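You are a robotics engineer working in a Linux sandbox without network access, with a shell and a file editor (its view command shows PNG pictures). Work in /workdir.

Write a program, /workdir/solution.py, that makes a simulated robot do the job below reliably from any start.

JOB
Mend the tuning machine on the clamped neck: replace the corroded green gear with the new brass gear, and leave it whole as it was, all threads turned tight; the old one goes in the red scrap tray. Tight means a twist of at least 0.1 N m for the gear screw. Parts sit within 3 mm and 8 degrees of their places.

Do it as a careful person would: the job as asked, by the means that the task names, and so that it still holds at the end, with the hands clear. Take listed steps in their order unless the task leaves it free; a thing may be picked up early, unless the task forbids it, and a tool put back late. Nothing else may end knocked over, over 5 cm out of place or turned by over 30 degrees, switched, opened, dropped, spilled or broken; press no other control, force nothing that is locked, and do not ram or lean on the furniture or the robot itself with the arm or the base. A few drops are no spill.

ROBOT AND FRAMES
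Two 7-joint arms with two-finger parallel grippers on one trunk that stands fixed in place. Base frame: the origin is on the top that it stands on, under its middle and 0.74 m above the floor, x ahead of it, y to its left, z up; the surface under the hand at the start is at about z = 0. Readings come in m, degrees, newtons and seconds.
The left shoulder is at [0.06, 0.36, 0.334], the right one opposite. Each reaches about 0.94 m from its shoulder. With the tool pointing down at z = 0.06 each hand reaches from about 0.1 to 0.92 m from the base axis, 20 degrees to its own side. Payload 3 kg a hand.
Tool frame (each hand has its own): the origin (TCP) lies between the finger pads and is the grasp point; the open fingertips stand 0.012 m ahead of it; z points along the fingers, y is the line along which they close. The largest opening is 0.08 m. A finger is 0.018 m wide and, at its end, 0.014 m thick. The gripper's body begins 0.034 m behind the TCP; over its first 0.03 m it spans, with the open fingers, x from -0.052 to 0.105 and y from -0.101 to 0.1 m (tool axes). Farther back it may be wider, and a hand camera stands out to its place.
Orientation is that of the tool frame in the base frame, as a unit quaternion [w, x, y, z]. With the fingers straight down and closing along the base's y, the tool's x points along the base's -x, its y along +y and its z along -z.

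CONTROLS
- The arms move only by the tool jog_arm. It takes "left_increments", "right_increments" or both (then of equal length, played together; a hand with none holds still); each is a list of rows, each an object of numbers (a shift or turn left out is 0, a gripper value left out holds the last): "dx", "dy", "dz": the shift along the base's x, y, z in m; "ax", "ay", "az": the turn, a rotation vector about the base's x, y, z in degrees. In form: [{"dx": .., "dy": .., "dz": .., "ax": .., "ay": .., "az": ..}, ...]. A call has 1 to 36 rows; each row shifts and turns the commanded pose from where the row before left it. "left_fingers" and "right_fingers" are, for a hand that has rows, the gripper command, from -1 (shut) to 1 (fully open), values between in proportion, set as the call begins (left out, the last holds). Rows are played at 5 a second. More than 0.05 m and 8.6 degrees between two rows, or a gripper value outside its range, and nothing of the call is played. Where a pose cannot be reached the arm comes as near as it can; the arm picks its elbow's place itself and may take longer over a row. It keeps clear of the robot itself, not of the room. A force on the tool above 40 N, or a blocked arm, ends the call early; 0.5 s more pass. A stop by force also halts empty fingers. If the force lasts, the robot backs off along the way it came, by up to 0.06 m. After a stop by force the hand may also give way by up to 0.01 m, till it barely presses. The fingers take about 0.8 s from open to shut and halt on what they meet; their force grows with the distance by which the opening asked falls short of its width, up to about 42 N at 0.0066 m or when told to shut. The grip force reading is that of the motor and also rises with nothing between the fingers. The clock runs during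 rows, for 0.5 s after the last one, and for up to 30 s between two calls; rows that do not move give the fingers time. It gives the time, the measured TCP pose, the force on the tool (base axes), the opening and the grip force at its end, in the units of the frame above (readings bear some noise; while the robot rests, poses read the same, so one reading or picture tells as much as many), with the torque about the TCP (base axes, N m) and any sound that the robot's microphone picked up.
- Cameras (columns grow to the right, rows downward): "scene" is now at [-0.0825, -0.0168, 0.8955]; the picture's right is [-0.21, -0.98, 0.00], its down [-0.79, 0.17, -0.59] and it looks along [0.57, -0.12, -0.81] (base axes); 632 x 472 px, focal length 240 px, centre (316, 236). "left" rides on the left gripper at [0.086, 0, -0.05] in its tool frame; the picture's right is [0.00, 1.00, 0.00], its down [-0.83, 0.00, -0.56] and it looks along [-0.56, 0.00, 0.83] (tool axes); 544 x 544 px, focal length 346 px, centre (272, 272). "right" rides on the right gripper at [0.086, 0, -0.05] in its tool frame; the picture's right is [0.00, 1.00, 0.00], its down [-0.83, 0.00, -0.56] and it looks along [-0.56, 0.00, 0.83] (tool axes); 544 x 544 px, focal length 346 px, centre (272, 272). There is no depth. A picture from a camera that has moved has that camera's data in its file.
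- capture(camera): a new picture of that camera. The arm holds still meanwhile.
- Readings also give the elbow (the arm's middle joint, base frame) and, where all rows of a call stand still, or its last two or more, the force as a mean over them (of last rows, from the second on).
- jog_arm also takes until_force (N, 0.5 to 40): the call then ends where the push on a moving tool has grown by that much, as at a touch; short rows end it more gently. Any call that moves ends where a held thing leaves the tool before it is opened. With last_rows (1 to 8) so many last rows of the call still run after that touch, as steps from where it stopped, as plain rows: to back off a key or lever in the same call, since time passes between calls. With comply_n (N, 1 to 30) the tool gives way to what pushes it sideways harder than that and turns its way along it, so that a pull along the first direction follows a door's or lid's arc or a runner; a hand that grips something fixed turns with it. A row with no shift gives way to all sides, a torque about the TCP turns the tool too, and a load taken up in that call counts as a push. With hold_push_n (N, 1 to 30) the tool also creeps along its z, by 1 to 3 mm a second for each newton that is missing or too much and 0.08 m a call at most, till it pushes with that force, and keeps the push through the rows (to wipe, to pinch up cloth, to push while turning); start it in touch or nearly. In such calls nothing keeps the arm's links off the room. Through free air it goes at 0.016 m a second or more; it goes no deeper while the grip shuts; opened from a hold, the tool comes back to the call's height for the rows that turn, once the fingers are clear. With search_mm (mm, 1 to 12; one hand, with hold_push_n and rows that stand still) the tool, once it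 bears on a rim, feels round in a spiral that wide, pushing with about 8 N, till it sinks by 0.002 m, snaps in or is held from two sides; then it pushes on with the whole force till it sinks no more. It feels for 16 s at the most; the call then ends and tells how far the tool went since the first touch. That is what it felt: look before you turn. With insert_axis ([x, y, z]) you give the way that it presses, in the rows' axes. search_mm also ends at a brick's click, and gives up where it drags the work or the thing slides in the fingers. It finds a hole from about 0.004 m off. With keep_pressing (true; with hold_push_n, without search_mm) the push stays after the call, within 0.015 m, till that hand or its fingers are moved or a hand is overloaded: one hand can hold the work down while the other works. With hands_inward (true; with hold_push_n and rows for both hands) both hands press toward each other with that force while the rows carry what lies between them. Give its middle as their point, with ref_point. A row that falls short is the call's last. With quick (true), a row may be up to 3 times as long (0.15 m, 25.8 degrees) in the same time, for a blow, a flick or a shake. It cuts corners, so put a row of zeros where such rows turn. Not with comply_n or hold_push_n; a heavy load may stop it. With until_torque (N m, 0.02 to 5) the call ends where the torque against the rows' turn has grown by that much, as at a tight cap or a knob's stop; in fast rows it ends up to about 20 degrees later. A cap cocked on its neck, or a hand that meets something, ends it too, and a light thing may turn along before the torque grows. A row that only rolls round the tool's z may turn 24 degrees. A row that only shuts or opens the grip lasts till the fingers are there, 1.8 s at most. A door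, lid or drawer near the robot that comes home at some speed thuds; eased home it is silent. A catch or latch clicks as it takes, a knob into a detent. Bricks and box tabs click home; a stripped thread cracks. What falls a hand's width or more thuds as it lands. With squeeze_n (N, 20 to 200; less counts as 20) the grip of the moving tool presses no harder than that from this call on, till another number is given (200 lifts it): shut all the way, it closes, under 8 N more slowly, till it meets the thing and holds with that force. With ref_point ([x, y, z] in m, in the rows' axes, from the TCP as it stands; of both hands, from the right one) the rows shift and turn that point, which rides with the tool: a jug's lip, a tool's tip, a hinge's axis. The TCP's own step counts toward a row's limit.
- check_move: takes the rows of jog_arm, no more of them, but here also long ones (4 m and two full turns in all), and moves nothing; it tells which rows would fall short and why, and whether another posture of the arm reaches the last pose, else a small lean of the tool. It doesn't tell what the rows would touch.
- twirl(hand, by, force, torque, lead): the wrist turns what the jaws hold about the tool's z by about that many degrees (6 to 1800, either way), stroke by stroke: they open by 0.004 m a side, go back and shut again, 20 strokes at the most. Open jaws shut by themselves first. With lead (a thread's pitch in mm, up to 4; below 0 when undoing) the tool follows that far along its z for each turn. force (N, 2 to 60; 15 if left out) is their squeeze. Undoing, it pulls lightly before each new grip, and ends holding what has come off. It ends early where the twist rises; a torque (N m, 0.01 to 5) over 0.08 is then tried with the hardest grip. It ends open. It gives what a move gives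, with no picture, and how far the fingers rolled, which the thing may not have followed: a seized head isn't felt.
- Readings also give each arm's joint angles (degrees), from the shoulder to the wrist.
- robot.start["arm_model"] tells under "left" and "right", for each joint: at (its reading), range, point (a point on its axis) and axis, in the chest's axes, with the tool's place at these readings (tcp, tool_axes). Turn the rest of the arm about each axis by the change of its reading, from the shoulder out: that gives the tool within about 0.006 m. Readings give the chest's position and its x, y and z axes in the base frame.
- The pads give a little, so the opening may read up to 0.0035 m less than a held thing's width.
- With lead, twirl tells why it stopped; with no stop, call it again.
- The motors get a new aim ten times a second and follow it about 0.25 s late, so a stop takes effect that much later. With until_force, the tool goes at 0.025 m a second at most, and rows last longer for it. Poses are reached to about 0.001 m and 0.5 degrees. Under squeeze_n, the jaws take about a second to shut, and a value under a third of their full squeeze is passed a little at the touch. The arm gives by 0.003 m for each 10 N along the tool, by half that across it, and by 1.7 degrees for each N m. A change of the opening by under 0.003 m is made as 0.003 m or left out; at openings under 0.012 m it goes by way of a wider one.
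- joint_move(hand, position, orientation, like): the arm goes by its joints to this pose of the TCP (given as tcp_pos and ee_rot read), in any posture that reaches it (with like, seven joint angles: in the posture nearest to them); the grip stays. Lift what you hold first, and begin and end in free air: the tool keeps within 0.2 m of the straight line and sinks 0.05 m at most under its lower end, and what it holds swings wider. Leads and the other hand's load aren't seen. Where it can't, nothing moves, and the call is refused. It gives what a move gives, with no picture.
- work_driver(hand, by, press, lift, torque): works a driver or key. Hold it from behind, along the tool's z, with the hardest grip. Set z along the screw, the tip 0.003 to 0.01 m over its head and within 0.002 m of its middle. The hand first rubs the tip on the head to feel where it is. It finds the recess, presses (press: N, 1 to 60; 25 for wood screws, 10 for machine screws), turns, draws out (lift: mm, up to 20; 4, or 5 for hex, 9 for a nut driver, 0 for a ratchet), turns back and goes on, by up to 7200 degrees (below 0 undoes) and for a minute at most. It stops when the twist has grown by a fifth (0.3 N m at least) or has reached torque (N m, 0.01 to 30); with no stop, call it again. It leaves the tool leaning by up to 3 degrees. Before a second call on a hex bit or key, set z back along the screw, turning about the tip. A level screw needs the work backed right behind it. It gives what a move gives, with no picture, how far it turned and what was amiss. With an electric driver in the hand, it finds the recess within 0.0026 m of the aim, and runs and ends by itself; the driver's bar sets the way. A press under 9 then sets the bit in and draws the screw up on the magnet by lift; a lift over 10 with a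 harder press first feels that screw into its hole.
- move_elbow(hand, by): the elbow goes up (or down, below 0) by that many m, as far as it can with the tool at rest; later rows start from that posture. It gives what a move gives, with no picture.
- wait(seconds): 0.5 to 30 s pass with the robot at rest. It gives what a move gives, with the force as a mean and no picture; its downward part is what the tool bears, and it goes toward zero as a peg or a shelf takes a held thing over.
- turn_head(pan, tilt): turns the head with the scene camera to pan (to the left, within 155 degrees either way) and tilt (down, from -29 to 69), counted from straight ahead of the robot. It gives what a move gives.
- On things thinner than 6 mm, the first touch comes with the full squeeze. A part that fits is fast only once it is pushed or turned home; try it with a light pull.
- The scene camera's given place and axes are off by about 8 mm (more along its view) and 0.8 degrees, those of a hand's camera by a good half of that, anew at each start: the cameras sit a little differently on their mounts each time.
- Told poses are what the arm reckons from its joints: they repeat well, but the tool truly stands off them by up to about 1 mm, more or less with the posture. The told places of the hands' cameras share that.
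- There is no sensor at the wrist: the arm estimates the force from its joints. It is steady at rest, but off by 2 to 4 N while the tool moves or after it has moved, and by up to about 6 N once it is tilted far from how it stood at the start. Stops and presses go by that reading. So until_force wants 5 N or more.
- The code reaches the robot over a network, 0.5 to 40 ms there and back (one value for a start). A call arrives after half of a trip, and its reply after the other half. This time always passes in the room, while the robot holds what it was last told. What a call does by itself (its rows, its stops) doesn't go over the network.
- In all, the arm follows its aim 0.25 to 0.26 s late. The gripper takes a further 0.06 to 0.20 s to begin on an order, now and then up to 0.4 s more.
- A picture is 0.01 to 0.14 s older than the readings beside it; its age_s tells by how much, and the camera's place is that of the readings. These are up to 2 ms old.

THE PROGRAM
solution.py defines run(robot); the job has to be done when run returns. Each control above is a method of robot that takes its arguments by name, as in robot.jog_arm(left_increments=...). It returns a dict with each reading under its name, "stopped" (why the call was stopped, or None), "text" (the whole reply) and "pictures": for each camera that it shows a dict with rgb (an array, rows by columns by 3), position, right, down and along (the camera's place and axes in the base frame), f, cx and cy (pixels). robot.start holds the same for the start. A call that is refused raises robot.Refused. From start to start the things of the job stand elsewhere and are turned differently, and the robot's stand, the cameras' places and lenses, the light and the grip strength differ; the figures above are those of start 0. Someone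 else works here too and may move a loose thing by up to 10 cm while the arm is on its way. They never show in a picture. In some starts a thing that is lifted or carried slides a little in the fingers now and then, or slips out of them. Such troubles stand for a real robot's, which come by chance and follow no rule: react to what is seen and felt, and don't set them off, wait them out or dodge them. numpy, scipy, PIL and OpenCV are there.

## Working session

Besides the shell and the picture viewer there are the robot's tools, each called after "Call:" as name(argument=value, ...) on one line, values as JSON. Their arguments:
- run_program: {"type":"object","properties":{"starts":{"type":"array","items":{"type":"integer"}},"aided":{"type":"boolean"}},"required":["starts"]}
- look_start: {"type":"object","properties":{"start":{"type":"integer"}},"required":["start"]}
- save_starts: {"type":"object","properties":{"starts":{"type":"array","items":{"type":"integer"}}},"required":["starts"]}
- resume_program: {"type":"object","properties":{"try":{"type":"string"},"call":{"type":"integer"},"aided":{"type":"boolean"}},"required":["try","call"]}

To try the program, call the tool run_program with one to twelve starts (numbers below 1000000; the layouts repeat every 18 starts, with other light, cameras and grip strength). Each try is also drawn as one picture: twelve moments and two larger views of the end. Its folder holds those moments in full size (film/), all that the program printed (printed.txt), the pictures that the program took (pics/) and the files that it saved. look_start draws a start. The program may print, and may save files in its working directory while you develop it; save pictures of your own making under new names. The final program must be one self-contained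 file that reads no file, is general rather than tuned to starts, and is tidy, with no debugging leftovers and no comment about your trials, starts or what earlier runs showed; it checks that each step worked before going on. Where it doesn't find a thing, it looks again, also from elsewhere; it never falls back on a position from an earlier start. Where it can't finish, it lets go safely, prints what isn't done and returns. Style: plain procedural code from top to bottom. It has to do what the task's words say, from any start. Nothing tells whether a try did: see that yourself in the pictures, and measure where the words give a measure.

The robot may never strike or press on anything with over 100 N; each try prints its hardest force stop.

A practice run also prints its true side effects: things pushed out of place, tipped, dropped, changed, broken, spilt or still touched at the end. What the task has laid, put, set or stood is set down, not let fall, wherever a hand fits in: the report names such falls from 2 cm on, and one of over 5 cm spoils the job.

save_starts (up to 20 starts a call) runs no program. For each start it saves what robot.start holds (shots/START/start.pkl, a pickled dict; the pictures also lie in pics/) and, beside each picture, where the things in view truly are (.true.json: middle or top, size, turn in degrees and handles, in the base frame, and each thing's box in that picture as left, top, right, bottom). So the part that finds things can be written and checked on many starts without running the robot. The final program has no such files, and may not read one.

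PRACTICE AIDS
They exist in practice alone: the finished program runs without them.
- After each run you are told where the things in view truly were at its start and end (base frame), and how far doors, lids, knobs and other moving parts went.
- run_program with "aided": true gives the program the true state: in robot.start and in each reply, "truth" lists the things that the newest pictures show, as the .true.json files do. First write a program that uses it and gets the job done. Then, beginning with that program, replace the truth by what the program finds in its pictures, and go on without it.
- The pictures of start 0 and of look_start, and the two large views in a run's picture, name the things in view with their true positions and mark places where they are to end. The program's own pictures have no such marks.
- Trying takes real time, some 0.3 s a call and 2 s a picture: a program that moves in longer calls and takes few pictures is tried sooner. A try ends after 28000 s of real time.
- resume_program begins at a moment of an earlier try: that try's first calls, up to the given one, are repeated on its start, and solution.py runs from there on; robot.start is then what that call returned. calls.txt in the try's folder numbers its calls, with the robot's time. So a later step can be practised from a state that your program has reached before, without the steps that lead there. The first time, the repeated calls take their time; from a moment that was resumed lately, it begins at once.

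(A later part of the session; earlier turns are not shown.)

Call:
run_program(starts=[2,4,5,7,10,14,17,19,20,22,23,25], aided=true)

```text
start 2: the program ran to its end; ended at 103 s after 73 calls; force stops 0; side effects: none; picture: runs/009_start2/film.png
truly, at the start (base frame, m): new brass gear middle [0.412, -0.12, 0.004], turned -79.0 degrees; thick gear washer middle [0.629, -0.105, 0.072], turned 180.0 degrees; gear screw middle [0.629, -0.105, 0.071], turned -180.0 degrees; corroded green gear middle [0.629, -0.105, 0.066], turned 180.0 degrees; tray top [0.549, -0.138, 0.004], turned 63.0 degrees; leaflet middle [0.396, -0.371, 0.133], turned -178.0 degrees; green cross screwdriver middle [0.294, -0.196, 0.082], turned -180.0 degrees; red scrap tray middle [0.549, -0.138, 0.011], turned 63.0 degrees
truly, at the end (base frame, m): new brass gear middle [0.412, -0.118, 0.004], turned -79.0 degrees; thick gear washer middle [0.629, -0.105, 0.072], turned 180.0 degrees; gear screw middle [0.629, -0.105, 0.071], turned -180.0 degrees; corroded green gear middle [0.629, -0.105, 0.066], turned 180.0 degrees; tray top [0.549, -0.138, 0.004], turned 63.0 degrees; red scrap tray middle [0.549, -0.138, 0.011], turned 63.0 degrees; green cross screwdriver middle [0.294, -0.196, 0.082], turned -180.0 degrees; leaflet middle [0.396, -0.371, 0.133], turned -178.0 degrees
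 hand [ 1  1 11] tilt 0 yaw 282 gap 0.0264 f 22.1
0low t 27.9 in hand [ 1  0 11] tilt 0 yaw 281 gap 0.0264 f 22.7
stopped stopped in row 4 (right hand): the force on the tool changed by as much as was asked; the commanded pose now lies on the row's line, as far along as the tool got
MOVED up new brass gear [ 0.411 -0.12   0.011] [ 0.411 -0.12   0.004] -79.0 0 t 31.9
1 grip t 37.3 in hand [ 0  0 10] tilt 0 yaw 282 gap 0.0264 f 21.7
1lift t 38.8 in hand [ 0  1 10] tilt 0 yaw 281 gap 0.0264 f 22.0
1carry t 40.5 in hand [ 0  1 10] tilt 0 yaw 281 gap 0.0264 f 21.7
1turn t 43.4 in hand [ 0 -1 10] tilt 1 yaw 281 gap 0.0264 f 21.8
wait t 46.9 in hand [ 1 -1 10] tilt 1 yaw 281 gap 0.0264 f 21.9
1back t 50.0 in hand [ 0  0 10] tilt 0 yaw 282 gap 0.0264 f 21.5
1low t 51.1 in hand [ 0  1 10] tilt 0 yaw 281 gap 0.0264 f 22.2
stopped stopped in row 4 (right hand): the force on the tool changed by as much as was asked; the commanded pose now lies on the row's line, as far along as the tool got
MOVED up new brass gear [ 0.411 -0.12   0.011] [ 0.411 -0.119  0.004] -79.0 0 t 55.1
2 grip t 60.5 in hand [-1  1 10] tilt 0 yaw 281 gap 0.0264 f 22.0
2lift t 62.0 in hand [-1  1 10] tilt 0 yaw 281 gap 0.0264 f 22.2
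2carry t 63.7 in hand [-1  1 10] tilt 0 yaw 281 gap 0.0264 f 22.2
2turn t 66.6 in hand [ 0  0 10] tilt 0 yaw 281 gap 0.0264 f 21.9
wait t 70.1 in hand [ 0 -1 10] tilt 0 yaw 281 gap 0.0264 f 21.2
2back t 73.0 in hand [-1  1 10] tilt 0 yaw 281 gap 0.0264 f 22.2
2low t 74.2 in hand [-1  0 10] tilt 0 yaw 281 gap 0.0264 f 22.3
stopped stopped in row 4 (right hand): the force on the tool changed by as much as was asked; the commanded pose now lies on the row's line, as far along as the tool got
MOVED up new brass gear [ 0.411 -0.119  0.011] [ 0.412 -0.118  0.004] -79.0 0 t 78.0
3 grip t 83.6 in hand [-1  0 10] tilt 0 yaw 281 gap 0.0269 f 21.7
3lift t 85.1 in hand [-1  1  9] tilt 0 yaw 281 gap 0.0269 f 22.2
3carry t 86.8 in hand [ 0  1 10] tilt 0 yaw 281 gap 0.0269 f 22.0
3turn t 89.9 in hand [-1 -1  9] tilt 0 yaw 281 gap 0.0269 f 22.2
wait t 93.4 in hand [-1 -1 10] tilt 0 yaw 281 gap 0.0269 f 22.0
3back t 96.3 in hand [ 0  1 10] tilt 0 yaw 281 gap 0.0269 f 22.0
3low t 97.5 in hand [ 0  0 10] tilt 0 yaw 281 gap 0.0269 f 21.4
stopped stopped in row 4 (right hand): the force on the tool changed by as much as was asked; the commanded pose now lies on the row's line, as far along as the tool got
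MOVED up new brass gear [ 0.412 -0.117  0.012] [ 0.412 -0.118  0.004] -79.0 0 t 101.3

start 4: the program ran to its end; ended at 90 s after 68 calls; force stops 0; side effects: none; picture: runs/009_start4/film.png
truly, at the start (base frame, m): new brass gear middle [0.404, -0.166, 0.004], turned -76.0 degrees; thick gear washer middle [0.629, -0.105, 0.072], turned 180.0 degrees; gear screw middle [0.629, -0.105, 0.071], turned -180.0 degrees; corroded green gear middle [0.629, -0.105, 0.066], turned 180.0 degrees; tray top [0.518, -0.063, 0.004], turned -99.0 degrees; leaflet middle [0.396, -0.421, 0.133], turned 177.0 degrees; green cross screwdriver middle [0.294, -0.196, 0.082], turned -180.0 degrees; red scrap tray middle [0.518, -0.063, 0.011], turned -99.0 degrees
truly, at the end (base frame, m): new brass gear middle [0.404, -0.169, 0.004], turned -79.0 degrees; thick gear washer middle [0.629, -0.105, 0.072], turned 180.0 degrees; gear screw middle [0.629, -0.105, 0.071], turned -180.0 degrees; corroded green gear middle [0.629, -0.105, 0.066], turned 180.0 degrees; tray top [0.518, -0.063, 0.004], turned -99.0 degrees; red scrap tray middle [0.518, -0.063, 0.011], turned -99.0 degrees; green cross screwdriver middle [0.294, -0.196, 0.082], turned -180.0 degrees; leaflet middle [0.396, -0.421, 0.133], turned 177.0 degrees
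0 grip t 15.1 in hand [ 0 -1 11] tilt 0 yaw 283 gap 0.0265 f 24.8
stopped stopped in row 4 (right hand): the held thing left the tool; the commanded pose is now the measured one
0lift STOP t 16.2 in hand [ 0  0 71] tilt 0 yaw 282 gap 0.0 f 19.3
  gear ([0.404, -0.167, 0.004], 0) tcp [ 0.4033 -0.1669  0.0748]
1 grip t 23.7 in hand [ 0 -1 10] tilt 0 yaw 282 gap 0.0267 f 25.0
1lift t 25.2 in hand [0 0 9] tilt 0 yaw 282 gap 0.0267 f 25.5
1carry t 27.0 in hand [ 0 -1 11] tilt 0 yaw 281 gap 0.0265 f 24.8
1turn t 29.9 in hand [ 1  0 12] tilt 0 yaw 281 gap 0.0265 f 25.1
wait t 33.4 in hand [ 1  0 12] tilt 0 yaw 281 gap 0.0265 f 24.9
1back t 36.4 in hand [ 1  0 12] tilt 0 yaw 282 gap 0.0265 f 25.3
1low t 37.5 in hand [ 1 -1 14] tilt 1 yaw 281 gap 0.0265 f 24.7
stopped stopped in row 4 (right hand): the force on the tool changed by as much as was asked; the commanded pose now lies on the row's line, as far along as the tool got
MOVED up new brass gear [ 0.403 -0.168  0.007] [ 0.404 -0.167  0.004] -79.0 0 t 41.2
2 grip t 46.8 in hand [ 0 -1 11] tilt 0 yaw 281 gap 0.0265 f 25.0
2lift t 48.4 in hand [-1  0 11] tilt 1 yaw 281 gap 0.0265 f 25.2
2carry t 50.1 in hand [ 0 -1 15] tilt 0 yaw 281 gap 0.0265 f 25.5
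2turn t 53.0 in hand [ 1  1 15] tilt 1 yaw 281 gap 0.0265 f 25.4
wait t 56.5 in hand [ 0  1 15] tilt 0 yaw 282 gap 0.0265 f 24.8
2back t 59.5 in hand [ 0 -1 15] tilt 0 yaw 281 gap 0.0265 f 25.5
2low t 60.6 in hand [-1 -1 15] tilt 0 yaw 281 gap 0.0265 f 25.6
stopped stopped in row 3 (right hand): the force on the tool changed by as much as was asked; the commanded pose now lies on the row's line, as far along as the tool got
MOVED up new brass gear [ 0.405 -0.168  0.008] [ 0.404 -0.168  0.004] -79.0 0 t 64.3
3 grip t 70.2 in hand [ 0 -1 11] tilt 0 yaw 281 gap 0.0265 f 24.7
3lift t 71.8 in hand [-1 -1 11] tilt 0 yaw 281 gap 0.0265 f 25.3
3carry t 73.5 in hand [ 0 -1 10] tilt 0 yaw 281 gap 0.0265 f 25.1
3turn t 76.5 in hand [ 1  0 10] tilt 0 yaw 280 gap 0.0265 f 24.6
wait t 80.0 in hand [ 1  0 10] tilt 0 yaw 281 gap 0.0265 f 25.1
3back t 83.0 in hand [ 0  0 10] tilt 0 yaw 281 gap 0.0265 f 24.6
3low t 84.2 in hand [ 0 -1 11] tilt 0 yaw 281 gap 0.0265 f 25.2
stopped stopped in row 4 (right hand): the force on the tool changed by as much as was asked; the commanded pose now lies on the row's line, as far along as the tool got
MOVED up new brass gear [ 0.404 -0.168  0.011] [ 0.404 -0.169  0.004] -79.0 0 t 88.1

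start 5: the program ran to its end; ended at 96 s after 70 calls; force stops 0; side effects: none; picture: runs/009_start5/film.png
truly, at the start (base frame, m): new brass gear middle [0.46, -0.129, 0.004], turned -46.0 degrees; thick gear washer middle [0.629, -0.105, 0.072], turned 180.0 degrees; gear screw middle [0.629, -0.105, 0.071], turned -180.0 degrees; corroded green gear middle [0.629, -0.105, 0.066], turned 180.0 degrees; tray top [0.498, -0.03, 0.004], turned -4.0 degrees; leaflet middle [0.394, -0.39, 0.133], turned 175.0 degrees; green cross screwdriver middle [0.294, -0.196, 0.082], turned -180.0 degrees; red scrap tray middle [0.498, -0.03, 0.011], turned -4.0 degrees
truly, at the end (base frame, m): new brass gear middle [0.63, -0.111, 0.079], turned -70.0 degrees; thick gear washer middle [0.629, -0.105, 0.072], turned -180.0 degrees; gear screw middle [0.629, -0.105, 0.071], turned -180.0 degrees; corroded green gear middle [0.629, -0.105, 0.066], turned 180.0 degrees; tray top [0.498, -0.03, 0.004], turned -4.0 degrees; red scrap tray middle [0.498, -0.03, 0.011], turned -4.0 degrees; green cross screwdriver middle [0.294, -0.196, 0.082], turned -180.0 degrees; leaflet middle [0.394, -0.39, 0.133], turned 175.0 degrees
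.7
0lift t 17.1 in hand [ 0  0 11] tilt 0 yaw 314 gap 0.027 f 33.8
0carry t 18.6 in hand [ 1  0 10] tilt 0 yaw 314 gap 0.027 f 33.6
0turn t 21.7 in hand [ 1 -1 11] tilt 0 yaw 313 gap 0.027 f 34.0
wait t 25.2 in hand [ 1 -1 11] tilt 0 yaw 313 gap 0.027 f 34.0
0back t 28.2 in hand [ 0  0 11] tilt 0 yaw 314 gap 0.027 f 34.0
0low t 29.3 in hand [ 1  0 10] tilt 0 yaw 314 gap 0.027 f 34.3
stopped stopped in row 5 (right hand): the force on the tool changed by as much as was asked; the commanded pose now lies on the row's line, as far along as the tool got
MOVED up new brass gear [ 0.46  -0.129  0.012] [ 0.46  -0.129  0.004] -47.0 0 t 34.3
1 grip t 40.3 in hand [ 0  0 11] tilt 0 yaw 313 gap 0.0266 f 33.9
1lift t 41.8 in hand [ 0  0 12] tilt 0 yaw 313 gap 0.0266 f 34.4
1carry t 43.4 in hand [ 1  0 12] tilt 0 yaw 313 gap 0.0266 f 33.8
1turn t 46.3 in hand [ 1 -1 11] tilt 0 yaw 313 gap 0.0266 f 34.2
wait t 49.9 in hand [ 1 -1 11] tilt 0 yaw 313 gap 0.0266 f 33.9
1back t 52.8 in hand [ 1  0 12] tilt 0 yaw 313 gap 0.0266 f 33.6
1low t 53.9 in hand [ 0  0 12] tilt 0 yaw 313 gap 0.0266 f 34.9
stopped stopped in row 5 (right hand): the force on the tool changed by as much as was asked; the commanded pose now lies on the row's line, as far along as the tool got
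MOVED up new brass gear [ 0.459 -0.129  0.01 ] [ 0.46  -0.129  0.004] -47.0 0 t 57.9
2 grip t 63.7 in hand [ 0  0 11] tilt 0 yaw 313 gap 0.027 f 33.9
2lift t 65.3 in hand [ 0 -1 11] tilt 1 yaw 313 gap 0.027 f 33.8
2carry t 67.0 in hand [ 0  0 11] tilt 0 yaw 303 gap 0.0262 f 34.2
2turn t 70.0 in hand [ 1 -1 11] tilt 0 yaw 303 gap 0.0262 f 33.4
wait t 73.5 in hand [ 1 -1 11] tilt 0 yaw 304 gap 0.0262 f 33.9
2back t 76.4 in hand [ 0  0 13] tilt 2 yaw 303 gap 0.0262 f 34.2
2low t 77.8 in hand [ 0  0 13] tilt 2 yaw 302 gap 0.0262 f 33.3
stopped stopped in row 3 (right hand): the force on the tool changed by as much as was asked; the commanded pose now lies on the row's line, as far along as the tool got
MOVED up new brass gear [ 0.46  -0.129  0.008] [ 0.459 -0.129  0.004] -58.0 0 t 81.8
3 grip t 87.6 in hand [ 0  0 10] tilt 0 yaw 303 gap 0.0262 f 34.4
3lift t 89.2 in hand [ 0  0 10] tilt 0 yaw 302 gap 0.0262 f 34.2
3carry t 90.9 in hand [ 0  0 12] tilt 1 yaw 302 gap 0.0262 f 33.9
stopped stopped in row 8 (right hand): the held thing left the tool; the commanded pose is now the measured one
3turn STOP t 92.7 in hand [ 4 -3 32] tilt 22 yaw 253 gap 0.0 f 24.1
  gear ([0.63, -0.11, 0.079], 22) tcp [ 0.6292 -0.1048  0.1114]

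start 7: the program ran to its end; ended at 104 s after 73 calls; force stops 0; side effects: none; picture: runs/009_start7/film.png
truly, at the start (base frame, m): new brass gear middle [0.428, 0.011, 0.004], turned 40.0 degrees; thick gear washer middle [0.629, -0.055, 0.072], turned 180.0 degrees; gear screw middle [0.629, -0.055, 0.071], turned -180.0 degrees; corroded green gear middle [0.629, -0.055, 0.066], turned 180.0 degrees; tray top [0.55, -0.005, 0.004], turned 96.0 degrees; leaflet middle [0.388, -0.391, 0.133], turned -179.0 degrees; red scrap tray middle [0.55, -0.005, 0.011], turned 96.0 degrees; green cross screwdriver middle [0.294, -0.146, 0.082], turned -180.0 degrees
truly, at the end (base frame, m): new brass gear middle [0.43, 0.012, 0.004], turned 37.0 degrees; thick gear washer middle [0.629, -0.055, 0.072], turned 180.0 degrees; gear screw middle [0.629, -0.055, 0.071], turned -180.0 degrees; corroded green gear middle [0.629, -0.055, 0.066], turned 180.0 degrees; tray top [0.55, -0.005, 0.004], turned 96.0 degrees; red scrap tray middle [0.55, -0.005, 0.011], turned 96.0 degrees; green cross screwdriver middle [0.294, -0.146, 0.082], turned -180.0 degrees; leaflet middle [0.388, -0.391, 0.133], turned -179.0 degrees
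in hand [0 0 9] tilt 0 yaw 39 gap 0.0269 f 32.9
0back t 26.3 in hand [0 1 9] tilt 0 yaw 39 gap 0.0269 f 32.6
0low t 27.6 in hand [1 0 9] tilt 0 yaw 40 gap 0.0269 f 33.1
stopped stopped in row 5 (right hand): the force on the tool changed by as much as was asked; the commanded pose now lies on the row's line, as far along as the tool got
MOVED up new brass gear [0.427 0.011 0.013] [0.428 0.012 0.004] 39.0 0 t 31.7
1 grip t 37.3 in hand [ 0  0 10] tilt 0 yaw 39 gap 0.0269 f 32.5
1lift t 39.0 in hand [ 0  0 10] tilt 1 yaw 39 gap 0.0268 f 33.1
1carry t 40.7 in hand [ 0  0 10] tilt 0 yaw 39 gap 0.0268 f 32.7
1turn t 43.7 in hand [ 0  0 10] tilt 0 yaw 39 gap 0.0268 f 32.8
wait t 47.2 in hand [ 0  0 10] tilt 0 yaw 39 gap 0.0268 f 32.7
1back t 50.4 in hand [1 0 9] tilt 1 yaw 40 gap 0.0268 f 32.7
1low t 51.5 in hand [1 0 9] tilt 0 yaw 39 gap 0.0268 f 32.8
stopped stopped in row 4 (right hand): the force on the tool changed by as much as was asked; the commanded pose now lies on the row's line, as far along as the tool got
MOVED up new brass gear [0.428 0.012 0.012] [0.428 0.012 0.004] 39.0 0 t 55.4
2 grip t 60.9 in hand [-1  0 10] tilt 0 yaw 39 gap 0.0267 f 33.4
2lift t 62.4 in hand [-1  0 11] tilt 0 yaw 39 gap 0.0267 f 33.0
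2carry t 64.3 in hand [-1  1 10] tilt 0 yaw 39 gap 0.0267 f 33.0
2turn t 67.2 in hand [-1  0 11] tilt 0 yaw 38 gap 0.0267 f 33.0
wait t 70.7 in hand [-2  0 11] tilt 0 yaw 38 gap 0.0267 f 33.0
2back t 73.8 in hand [-1  0 10] tilt 1 yaw 38 gap 0.0267 f 32.7
2low t 74.9 in hand [-1  0 11] tilt 0 yaw 38 gap 0.0267 f 33.2
stopped stopped in row 4 (right hand): the force on the tool changed by as much as was asked; the commanded pose now lies on the row's line, as far along as the tool got
MOVED up new brass gear [0.429 0.012 0.011] [0.429 0.012 0.004] 38.0 0 t 78.8
3 grip t 84.7 in hand [ 0  0 11] tilt 0 yaw 38 gap 0.0266 f 33.0
3lift t 86.2 in hand [ 0  0 11] tilt 0 yaw 38 gap 0.0266 f 32.9
3carry t 88.0 in hand [-1  1 11] tilt 0 yaw 38 gap 0.0266 f 32.2
3turn t 90.9 in hand [ 0  0 11] tilt 0 yaw 38 gap 0.0266 f 33.2
wait t 94.5 in hand [ 0  0 10] tilt 0 yaw 38 gap 0.0266 f 32.6
3back t 97.4 in hand [ 0  0 11] tilt 0 yaw 38 gap 0.0266 f 32.9
3low t 98.5 in hand [ 0  0 11] tilt 0 yaw 38 gap 0.0266 f 33.4
stopped stopped in row 4 (right hand): the force on the tool changed by as much as was asked; the commanded pose now lies on the row's line, as far along as the tool got
MOVED up new brass gear [0.429 0.012 0.01 ] [0.43  0.012 0.004] 37.0 0 t 102.4

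start 10: the program ran to its end; ended at 105 s after 73 calls; force stops 0; side effects: none; picture: runs/009_start10/film.png
truly, at the start (base frame, m): new brass gear middle [0.45, -0.111, 0.004], turned -108.0 degrees; thick gear washer middle [0.629, -0.105, 0.072], turned 180.0 degrees; gear screw middle [0.629, -0.105, 0.071], turned -180.0 degrees; corroded green gear middle [0.629, -0.105, 0.066], turned 180.0 degrees; tray top [0.559, -0.082, 0.004], turned 2.0 degrees; leaflet middle [0.4, -0.375, 0.133], turned -178.0 degrees; green cross screwdriver middle [0.294, -0.196, 0.082], turned -180.0 degrees; red scrap tray middle [0.559, -0.082, 0.011], turned 2.0 degrees
truly, at the end (base frame, m): new brass gear middle [0.453, -0.111, 0.004], turned -103.0 degrees; thick gear washer middle [0.629, -0.105, 0.072], turned 180.0 degrees; gear screw middle [0.629, -0.105, 0.071], turned -180.0 degrees; corroded green gear middle [0.629, -0.105, 0.066], turned 180.0 degrees; tray top [0.559, -0.082, 0.004], turned 2.0 degrees; red scrap tray middle [0.559, -0.082, 0.011], turned 2.0 degrees; green cross screwdriver middle [0.294, -0.196, 0.082], turned -180.0 degrees; leaflet middle [0.4, -0.375, 0.133], turned -178.0 degrees
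d [ 0  0 11] tilt 0 yaw 253 gap 0.0257 f 36.8
0low t 29.8 in hand [ 0  1 10] tilt 0 yaw 252 gap 0.0257 f 36.9
stopped stopped in row 4 (right hand): the force on the tool changed by as much as was asked; the commanded pose now lies on the row's line, as far along as the tool got
MOVED up new brass gear [ 0.45  -0.11   0.011] [ 0.452 -0.111  0.004] -102.0 0 t 33.7
1 grip t 39.5 in hand [ 0  0 10] tilt 0 yaw 258 gap 0.0262 f 36.9
1lift t 41.2 in hand [ 1  0 10] tilt 0 yaw 258 gap 0.0262 f 36.8
1carry t 42.7 in hand [ 0  0 11] tilt 0 yaw 258 gap 0.0262 f 36.9
1turn t 45.7 in hand [-1  1 11] tilt 0 yaw 258 gap 0.0262 f 37.4
wait t 49.2 in hand [ 0  1 11] tilt 0 yaw 258 gap 0.0262 f 37.1
1back t 52.2 in hand [ 0  0 11] tilt 0 yaw 258 gap 0.0262 f 37.0
1low t 53.3 in hand [ 0  0 11] tilt 0 yaw 257 gap 0.0262 f 37.0
stopped stopped in row 4 (right hand): the force on the tool changed by as much as was asked; the commanded pose now lies on the row's line, as far along as the tool got
MOVED up new brass gear [ 0.452 -0.11   0.011] [ 0.452 -0.111  0.004] -103.0 0 t 57.4
2 grip t 62.8 in hand [ 0  0 11] tilt 0 yaw 258 gap 0.0262 f 37.6
2lift t 64.3 in hand [ 0  0 11] tilt 0 yaw 258 gap 0.0262 f 37.1
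2carry t 65.9 in hand [ 0  0 11] tilt 0 yaw 258 gap 0.0262 f 36.9
2turn t 68.8 in hand [ 0  0 11] tilt 0 yaw 258 gap 0.0262 f 36.7
wait t 72.4 in hand [ 0  0 11] tilt 0 yaw 258 gap 0.0262 f 36.4
2back t 75.4 in hand [-1  0 11] tilt 0 yaw 258 gap 0.0262 f 37.0
2low t 76.5 in hand [ 0  0 11] tilt 0 yaw 258 gap 0.0262 f 37.0
stopped stopped in row 5 (right hand): the force on the tool changed by as much as was asked; the commanded pose now lies on the row's line, as far along as the tool got
MOVED up new brass gear [ 0.452 -0.111  0.011] [ 0.452 -0.112  0.004] -102.0 0 t 80.5
3 grip t 86.2 in hand [-1  0 10] tilt 0 yaw 258 gap 0.0263 f 37.5
3lift t 87.7 in hand [ 0  0 10] tilt 0 yaw 257 gap 0.0263 f 36.7
3carry t 89.2 in hand [ 0  0 10] tilt 0 yaw 258 gap 0.0262 f 37.0
3turn t 92.2 in hand [ 0  1 10] tilt 0 yaw 258 gap 0.0262 f 37.3
wait t 95.7 in hand [-1  1 10] tilt 0 yaw 258 gap 0.0262 f 37.2
3back t 98.7 in hand [ 0  0 10] tilt 0 yaw 257 gap 0.0262 f 37.0
3low t 99.8 in hand [ 0  1 10] tilt 1 yaw 257 gap 0.0262 f 36.7
stopped stopped in row 4 (right hand): the force on the tool changed by as much as was asked; the commanded pose now lies on the row's line, as far along as the tool got
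MOVED up new brass gear [ 0.452 -0.112  0.011] [ 0.453 -0.111  0.004] -103.0 0 t 103.8

start 14: the program ran to its end; ended at 105 s after 73 calls; force stops 0; side effects: none; picture: runs/009_start14/film.png
truly, at the start (base frame, m): new brass gear middle [0.473, -0.031, 0.004], turned -173.0 degrees; thick gear washer middle [0.629, -0.105, 0.072], turned 180.0 degrees; gear screw middle [0.629, -0.105, 0.071], turned -180.0 degrees; corroded green gear middle [0.629, -0.105, 0.066], turned 180.0 degrees; tray top [0.362, -0.08, 0.004], turned 180.0 degrees; leaflet middle [0.399, -0.354, 0.133], turned 179.0 degrees; green cross screwdriver middle [0.294, -0.196, 0.082], turned -180.0 degrees; red scrap tray middle [0.362, -0.08, 0.011], turned 180.0 degrees
truly, at the end (base frame, m): new brass gear middle [0.475, -0.03, 0.004], turned -169.0 degrees; thick gear washer middle [0.629, -0.105, 0.072], turned 180.0 degrees; gear screw middle [0.629, -0.105, 0.071], turned -180.0 degrees; corroded green gear middle [0.629, -0.105, 0.066], turned 180.0 degrees; tray top [0.362, -0.08, 0.004], turned 180.0 degrees; green cross screwdriver middle [0.294, -0.196, 0.082], turned -180.0 degrees; red scrap tray middle [0.362, -0.08, 0.011], turned 180.0 degrees; leaflet middle [0.399, -0.354, 0.133], turned 179.0 degrees
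d [-2  0 10] tilt 0 yaw 188 gap 0.0265 f 28.6
0low t 29.1 in hand [-1  1 10] tilt 0 yaw 187 gap 0.0265 f 28.5
stopped stopped in row 5 (right hand): the force on the tool changed by as much as was asked; the commanded pose now lies on the row's line, as far along as the tool got
MOVED up new brass gear [ 0.474 -0.03   0.012] [ 0.475 -0.031  0.004] -173.0 0 t 33.1
1 grip t 39.0 in hand [ 0  0 10] tilt 0 yaw 187 gap 0.0265 f 29.2
1lift t 40.5 in hand [ 0  0 10] tilt 0 yaw 187 gap 0.0265 f 28.8
1carry t 42.0 in hand [ 0  0 11] tilt 0 yaw 188 gap 0.0265 f 29.0
1turn t 45.0 in hand [ 0  0 10] tilt 0 yaw 187 gap 0.0265 f 28.7
wait t 48.5 in hand [-1  0 10] tilt 0 yaw 187 gap 0.0265 f 29.2
1back t 51.5 in hand [ 0  0 10] tilt 0 yaw 188 gap 0.0265 f 29.0
1low t 52.6 in hand [ 0  1 10] tilt 0 yaw 187 gap 0.0265 f 29.0
stopped stopped in row 4 (right hand): the force on the tool changed by as much as was asked; the commanded pose now lies on the row's line, as far along as the tool got
MOVED up new brass gear [ 0.475 -0.03   0.011] [ 0.475 -0.03   0.004] -172.0 0 t 56.5
2 grip t 62.2 in hand [ 1  0 11] tilt 0 yaw 188 gap 0.0265 f 28.8
2lift t 63.7 in hand [ 1  0 10] tilt 0 yaw 187 gap 0.0265 f 29.0
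2carry t 65.3 in hand [ 1  0 11] tilt 1 yaw 187 gap 0.0265 f 28.9
2turn t 68.2 in hand [ 0  1 13] tilt 0 yaw 191 gap 0.0262 f 29.1
wait t 71.8 in hand [ 1  0 13] tilt 0 yaw 191 gap 0.0262 f 29.2
2back t 74.7 in hand [ 1  0 12] tilt 0 yaw 190 gap 0.0262 f 28.9
2low t 75.8 in hand [ 1  0 12] tilt 0 yaw 191 gap 0.0262 f 29.1
stopped stopped in row 4 (right hand): the force on the tool changed by as much as was asked; the commanded pose now lies on the row's line, as far along as the tool got
MOVED up new brass gear [ 0.474 -0.029  0.01 ] [ 0.474 -0.03   0.004] -169.0 0 t 79.9
3 grip t 85.7 in hand [-1  0 10] tilt 0 yaw 191 gap 0.0267 f 29.0
3lift t 87.3 in hand [-1  0 10] tilt 0 yaw 191 gap 0.0267 f 29.0
3carry t 88.8 in hand [ 0  0 10] tilt 1 yaw 191 gap 0.0267 f 29.4
3turn t 91.9 in hand [-1  0 12] tilt 0 yaw 191 gap 0.0262 f 29.1
wait t 95.4 in hand [-1  0 12] tilt 0 yaw 191 gap 0.0262 f 29.3
3back t 98.3 in hand [ 0  0 11] tilt 0 yaw 192 gap 0.0262 f 28.9
3low t 99.5 in hand [-1  0 11] tilt 0 yaw 191 gap 0.0262 f 29.7
stopped stopped in row 4 (right hand): the force on the tool changed by as much as was asked; the commanded pose now lies on the row's line, as far along as the tool got
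MOVED up new brass gear [ 0.475 -0.03   0.01 ] [ 0.475 -0.03   0.004] -169.0 0 t 103.4

start 17: the program ran to its end; ended at 83 s after 61 calls; force stops 0; side effects: none; picture: runs/009_start17/film.png
truly, at the start (base frame, m): new brass gear middle [0.422, -0.13, 0.004], turned 55.0 degrees; thick gear washer middle [0.629, -0.105, 0.072], turned 180.0 degrees; gear screw middle [0.629, -0.105, 0.071], turned -180.0 degrees; corroded green gear middle [0.629, -0.105, 0.066], turned 180.0 degrees; tray top [0.523, -0.031, 0.004], turned -70.0 degrees; leaflet middle [0.405, -0.405, 0.133], turned 173.0 degrees; red scrap tray middle [0.523, -0.031, 0.011], turned -70.0 degrees; green cross screwdriver middle [0.294, -0.196, 0.082], turned -180.0 degrees
truly, at the end (base frame, m): new brass gear middle [0.509, -0.176, 0.004], turned 62.0 degrees; thick gear washer middle [0.629, -0.105, 0.072], turned 180.0 degrees; gear screw middle [0.629, -0.105, 0.071], turned -180.0 degrees; corroded green gear middle [0.629, -0.105, 0.066], turned 180.0 degrees; tray top [0.523, -0.031, 0.004], turned -70.0 degrees; red scrap tray middle [0.523, -0.031, 0.011], turned -70.0 degrees; green cross screwdriver middle [0.294, -0.196, 0.082], turned -180.0 degrees; leaflet middle [0.405, -0.405, 0.133], turned 173.0 degrees
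0 grip t 15.2 in hand [ 0  0 10] tilt 0 yaw 55 gap 0.0265 f 43.3
0lift t 16.6 in hand [ 1  0 10] tilt 0 yaw 55 gap 0.0265 f 43.1
0carry t 18.4 in hand [ 0  0 10] tilt 1 yaw 56 gap 0.0265 f 43.4
0turn t 21.3 in hand [ 0  0 10] tilt 0 yaw 55 gap 0.0265 f 43.1
wait t 24.8 in hand [ 0  0 10] tilt 0 yaw 55 gap 0.0265 f 42.8
0back t 27.7 in hand [ 0  0 10] tilt 1 yaw 56 gap 0.0265 f 43.1
0low t 28.8 in hand [ 0  0 10] tilt 0 yaw 55 gap 0.0265 f 42.9
stopped stopped in row 4 (right hand): the force on the tool changed by as much as was asked; the commanded pose now lies on the row's line, as far along as the tool got
MOVED up new brass gear [ 0.422 -0.13   0.012] [ 0.422 -0.13   0.004] 55.0 0 t 32.6
1 grip t 38.1 in hand [-1  0 10] tilt 0 yaw 55 gap 0.0265 f 43.2
1lift t 39.6 in hand [-1 -1 11] tilt 0 yaw 55 gap 0.0265 f 43.1
1carry t 41.3 in hand [ 0  0 10] tilt 0 yaw 55 gap 0.0265 f 42.6
1turn t 44.2 in hand [-1  0 10] tilt 0 yaw 55 gap 0.0265 f 43.4
wait t 47.7 in hand [-1  0 10] tilt 0 yaw 55 gap 0.0265 f 42.6
1back t 50.8 in hand [-1 -1 10] tilt 0 yaw 55 gap 0.0265 f 42.9
1low t 51.9 in hand [-1  0 10] tilt 0 yaw 55 gap 0.0265 f 43.1
stopped stopped in row 4 (right hand): the force on the tool changed by as much as was asked; the commanded pose now lies on the row's line, as far along as the tool got
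MOVED up new brass gear [ 0.423 -0.13   0.011] [ 0.423 -0.132  0.004] 55.0 0 t 56.0
MOVED down new brass gear [ 0.423 -0.132  0.004] [ 0.509 -0.176  0.004] 62.0 0 t 60.0
2 grip t 61.5 in hand [-85 -45  10] tilt 0 yaw 62 gap 0.0 f 30.4
2lift t 63.0 in hand [-87 -44 106] tilt 0 yaw 62 gap 0.0 f 30.0
2carry t 64.7 in hand [120 -71 107] tilt 0 yaw 62 gap 0.0 f 30.2
2turn t 67.6 in hand [ 71 120 107] tilt 0 yaw 332 gap 0.0 f 30.3
wait t 71.1 in hand [ 71 120 106] tilt 0 yaw 332 gap 0.0 f 29.7
2back t 74.0 in hand [-86 -45 106] tilt 0 yaw 62 gap 0.0 f 30.1
2low t 75.1 in hand [-85 -45  18] tilt 0 yaw 62 gap 0.0 f 30.6
stopped stopped in row 4 (right hand): the force on the tool changed by as much as was asked; the commanded pose now lies on the row's line, as far along as the tool got
gear too near [ 0.509 -0.176  0.004]

start 19: the program ran to its end; ended at 93 s after 69 calls; force stops 0; side effects: none; picture: runs/009_start19/film.png
truly, at the start (base frame, m): new brass gear middle [0.37, -0.052, 0.004], turned 5.0 degrees; thick gear washer middle [0.629, -0.105, 0.072], turned 180.0 degrees; gear screw middle [0.629, -0.105, 0.071], turned 180.0 degrees; corroded green gear middle [0.629, -0.105, 0.066], turned 180.0 degrees; tray top [0.453, -0.189, 0.004], turned -41.0 degrees; leaflet middle [0.396, -0.396, 0.133], turned 177.0 degrees; green cross screwdriver middle [0.294, -0.196, 0.082], turned 180.0 degrees; red scrap tray middle [0.453, -0.189, 0.011], turned -41.0 degrees
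truly, at the end (base frame, m): new brass gear middle [0.409, -0.061, 0.004], turned 10.0 degrees; thick gear washer middle [0.629, -0.105, 0.072], turned 180.0 degrees; gear screw middle [0.629, -0.105, 0.071], turned 180.0 degrees; corroded green gear middle [0.629, -0.105, 0.066], turned 180.0 degrees; tray top [0.453, -0.189, 0.004], turned -41.0 degrees; green cross screwdriver middle [0.294, -0.196, 0.082], turned 180.0 degrees; red scrap tray middle [0.453, -0.189, 0.011], turned -41.0 degrees; leaflet middle [0.396, -0.396, 0.133], turned 177.0 degrees
0 grip t 16.3 in hand [ 0  0 10] tilt 0 yaw 5 gap 0.0266 f 24.8
0lift t 17.8 in hand [0 0 9] tilt 0 yaw 5 gap 0.0266 f 24.8
0carry t 19.8 in hand [ 0  0 10] tilt 0 yaw 5 gap 0.0266 f 25.1
0turn t 22.7 in hand [ 0  0 10] tilt 1 yaw 5 gap 0.0266 f 25.0
wait t 26.2 in hand [ 0  0 10] tilt 0 yaw 5 gap 0.0266 f 25.7
0back t 29.2 in hand [0 0 9] tilt 0 yaw 5 gap 0.0266 f 25.3
0low t 30.3 in hand [ 0 -1 10] tilt 0 yaw 5 gap 0.0266 f 25.1
stopped stopped in row 5 (right hand): the force on the tool changed by as much as was asked; the commanded pose now lies on the row's line, as far along as the tool got
MOVED up new brass gear [ 0.37  -0.053  0.012] [ 0.37  -0.052  0.004] 5.0 0 t 34.6
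1 grip t 40.5 in hand [ 0  0 11] tilt 0 yaw 5 gap 0.0262 f 24.4
1lift t 42.0 in hand [-1  0 11] tilt 0 yaw 5 gap 0.0262 f 24.7
stopped stopped in row 3 (right hand): the held thing left the tool; the commanded pose is now the measured one
1carry STOP t 43.0 in hand [ 58  12 107] tilt 0 yaw 11 gap 0.0 f 19.3
  gear ([0.41, -0.06, 0.004], 0) tcp [ 0.4682 -0.0723  0.1111]
2 grip t 50.4 in hand [ 0 -1  9] tilt 0 yaw 11 gap 0.0267 f 24.6
2lift t 51.9 in hand [-1  0  9] tilt 0 yaw 11 gap 0.0267 f 25.1
2carry t 53.8 in hand [0 0 9] tilt 1 yaw 11 gap 0.0267 f 24.7
2turn t 56.7 in hand [-1  1  9] tilt 0 yaw 10 gap 0.0267 f 25.1
wait t 60.2 in hand [-1  1  9] tilt 0 yaw 11 gap 0.0267 f 24.9
2back t 63.2 in hand [0 0 9] tilt 0 yaw 11 gap 0.0267 f 25.2
2low t 64.3 in hand [-1 -1  9] tilt 1 yaw 10 gap 0.0267 f 24.9
stopped stopped in row 4 (right hand): the force on the tool changed by as much as was asked; the commanded pose now lies on the row's line, as far along as the tool got
MOVED up new brass gear [ 0.411 -0.061  0.012] [ 0.409 -0.06   0.004] 11.0 0 t 68.2
3 grip t 73.6 in hand [ 0  0 10] tilt 0 yaw 11 gap 0.0264 f 25.1
3lift t 75.1 in hand [-1  0 10] tilt 0 yaw 10 gap 0.0264 f 25.1
3carry t 77.0 in hand [ 0 -1 10] tilt 0 yaw 10 gap 0.0264 f 24.7
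3turn t 79.9 in hand [ 0  1 10] tilt 0 yaw 11 gap 0.0264 f 25.1
wait t 83.4 in hand [-1  1 10] tilt 0 yaw 11 gap 0.0264 f 25.3
3back t 86.3 in hand [ 0  0 11] tilt 0 yaw 10 gap 0.0264 f 24.8
3low t 87.4 in hand [-1  0 10] tilt 0 yaw 10 gap 0.0264 f 25.3
stopped stopped in row 5 (right hand): the force on the tool changed by as much as was asked; the commanded pose now lies on the row's line, as far along as the tool got
MOVED up new brass gear [ 0.41  -0.06   0.012] [ 0.409 -0.061  0.004] 10.0 0 t 91.3

start 20: the program ran to its end; ended at 89 s after 68 calls; force stops 0; side effects: none; picture: runs/009_start20/film.png
truly, at the start (base frame, m): new brass gear middle [0.412, -0.12, 0.004], turned -79.0 degrees; thick gear washer middle [0.629, -0.105, 0.072], turned 180.0 degrees; gear screw middle [0.629, -0.105, 0.071], turned -180.0 degrees; corroded green gear middle [0.629, -0.105, 0.066], turned 180.0 degrees; tray top [0.549, -0.138, 0.004], turned 63.0 degrees; leaflet middle [0.396, -0.371, 0.133], turned -178.0 degrees; green cross screwdriver middle [0.294, -0.196, 0.082], turned -180.0 degrees; red scrap tray middle [0.549, -0.138, 0.011], turned 63.0 degrees
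truly, at the end (base frame, m): new brass gear middle [0.413, -0.097, 0.004], turned -79.0 degrees; thick gear washer middle [0.629, -0.105, 0.072], turned 180.0 degrees; gear screw middle [0.629, -0.105, 0.071], turned -180.0 degrees; corroded green gear middle [0.629, -0.105, 0.066], turned 180.0 degrees; tray top [0.549, -0.138, 0.004], turned 63.0 degrees; red scrap tray middle [0.549, -0.138, 0.011], turned 63.0 degrees; green cross screwdriver middle [0.294, -0.196, 0.082], turned -180.0 degrees; leaflet middle [0.396, -0.371, 0.133], turned -178.0 degrees
0 grip t 14.2 in hand [ 0  0 10] tilt 0 yaw 281 gap 0.0265 f 37.8
stopped stopped in row 4 (right hand): the held thing left the tool; the commanded pose is now the measured one
0lift STOP t 15.3 in hand [-1 21 81] tilt 0 yaw 283 gap 0.0 f 29.4
  gear ([0.412, -0.098, 0.004], 0) tcp [ 0.411  -0.1201  0.0842]
1 grip t 22.5 in hand [ 0  0 10] tilt 0 yaw 283 gap 0.0265 f 37.6
1lift t 24.0 in hand [ 0  0 11] tilt 0 yaw 282 gap 0.0262 f 37.8
1carry t 25.8 in hand [ 0  0 12] tilt 0 yaw 282 gap 0.0262 f 38.0
1turn t 28.8 in hand [-1  1 11] tilt 0 yaw 282 gap 0.0262 f 37.2
wait t 32.3 in hand [-1  1 11] tilt 0 yaw 282 gap 0.0262 f 37.8
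1back t 35.5 in hand [ 0  0 11] tilt 0 yaw 282 gap 0.0262 f 37.9
1low t 36.7 in hand [ 0  0 11] tilt 0 yaw 282 gap 0.0262 f 37.6
stopped stopped in row 4 (right hand): the force on the tool changed by as much as was asked; the commanded pose now lies on the row's line, as far along as the tool got
MOVED up new brass gear [ 0.412 -0.099  0.011] [ 0.412 -0.098  0.004] -78.0 0 t 40.4
2 grip t 46.0 in hand [-1  0 10] tilt 0 yaw 282 gap 0.0262 f 37.8
2lift t 47.5 in hand [ 0  0 11] tilt 1 yaw 282 gap 0.0262 f 38.0
2carry t 49.2 in hand [ 0  0 11] tilt 0 yaw 281 gap 0.0262 f 38.2
2turn t 52.2 in hand [-1  0 10] tilt 0 yaw 281 gap 0.0262 f 38.8
wait t 55.7 in hand [-1  1 11] tilt 0 yaw 282 gap 0.0262 f 37.6
2back t 58.6 in hand [-1  0 11] tilt 0 yaw 281 gap 0.0262 f 37.6
2low t 59.8 in hand [ 0  0 10] tilt 0 yaw 281 gap 0.0262 f 37.5
stopped stopped in row 4 (right hand): the force on the tool changed by as much as was asked; the commanded pose now lies on the row's line, as far along as the tool got
MOVED up new brass gear [ 0.413 -0.097  0.011] [ 0.413 -0.098  0.004] -79.0 0 t 63.8
3 grip t 69.8 in hand [ 0  0 11] tilt 0 yaw 281 gap 0.0262 f 38.0
3lift t 71.3 in hand [ 1  0 11] tilt 0 yaw 281 gap 0.0262 f 37.7
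3carry t 73.1 in hand [ 0  0 11] tilt 0 yaw 281 gap 0.0262 f 37.7
3turn t 76.0 in hand [ 0  0 10] tilt 0 yaw 281 gap 0.0262 f 37.4
wait t 79.5 in hand [ 0  0 10] tilt 0 yaw 281 gap 0.0262 f 38.3
3back t 82.4 in hand [ 1  0 14] tilt 0 yaw 282 gap 0.0262 f 38.4
3low t 83.5 in hand [ 0  0 14] tilt 0 yaw 281 gap 0.0262 f 37.7
stopped stopped in row 4 (right hand): the force on the tool changed by as much as was asked; the commanded pose now lies on the row's line, as far along as the tool got
MOVED up new brass gear [ 0.413 -0.097  0.008] [ 0.413 -0.097  0.004] -79.0 0 t 87.3

start 22: the program ran to its end; ended at 55 s after 44 calls; force stops 0; side effects: none; picture: runs/009_start22/film.png
truly, at the start (base frame, m): new brass gear middle [0.404, -0.166, 0.004], turned -76.0 degrees; thick gear washer middle [0.629, -0.105, 0.072], turned 180.0 degrees; gear screw middle [0.629, -0.105, 0.071], turned 180.0 degrees; corroded green gear middle [0.629, -0.105, 0.066], turned 180.0 degrees; tray top [0.518, -0.063, 0.004], turned -99.0 degrees; leaflet middle [0.396, -0.421, 0.133], turned 177.0 degrees; green cross screwdriver middle [0.294, -0.196, 0.082], turned 180.0 degrees; red scrap tray middle [0.518, -0.063, 0.011], turned -99.0 degrees
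truly, at the end (base frame, m): new brass gear middle [0.517, -0.135, 0.004], turned -34.0 degrees; thick gear washer middle [0.629, -0.105, 0.072], turned 180.0 degrees; gear screw middle [0.629, -0.105, 0.071], turned 180.0 degrees; corroded green gear middle [0.629, -0.105, 0.066], turned 180.0 degrees; tray top [0.518, -0.063, 0.004], turned -99.0 degrees; red scrap tray middle [0.518, -0.063, 0.011], turned -99.0 degrees; green cross screwdriver middle [0.294, -0.196, 0.082], turned 180.0 degrees; leaflet middle [0.396, -0.421, 0.133], turned 177.0 degrees
0 grip t 14.5 in hand [ 0  1 10] tilt 0 yaw 284 gap 0.0262 f 36.3
0lift t 16.1 in hand [ 1  0 11] tilt 0 yaw 283 gap 0.0262 f 37.7
0carry t 17.9 in hand [ 0  0 11] tilt 0 yaw 283 gap 0.0262 f 37.4
0turn t 20.8 in hand [ 1  0 10] tilt 0 yaw 283 gap 0.0262 f 37.4
wait t 24.3 in hand [ 0  0 11] tilt 0 yaw 283 gap 0.0262 f 37.4
0back t 27.2 in hand [ 0  0 10] tilt 0 yaw 283 gap 0.0262 f 36.9
0low t 28.6 in hand [ 0  0 10] tilt 0 yaw 283 gap 0.0262 f 36.6
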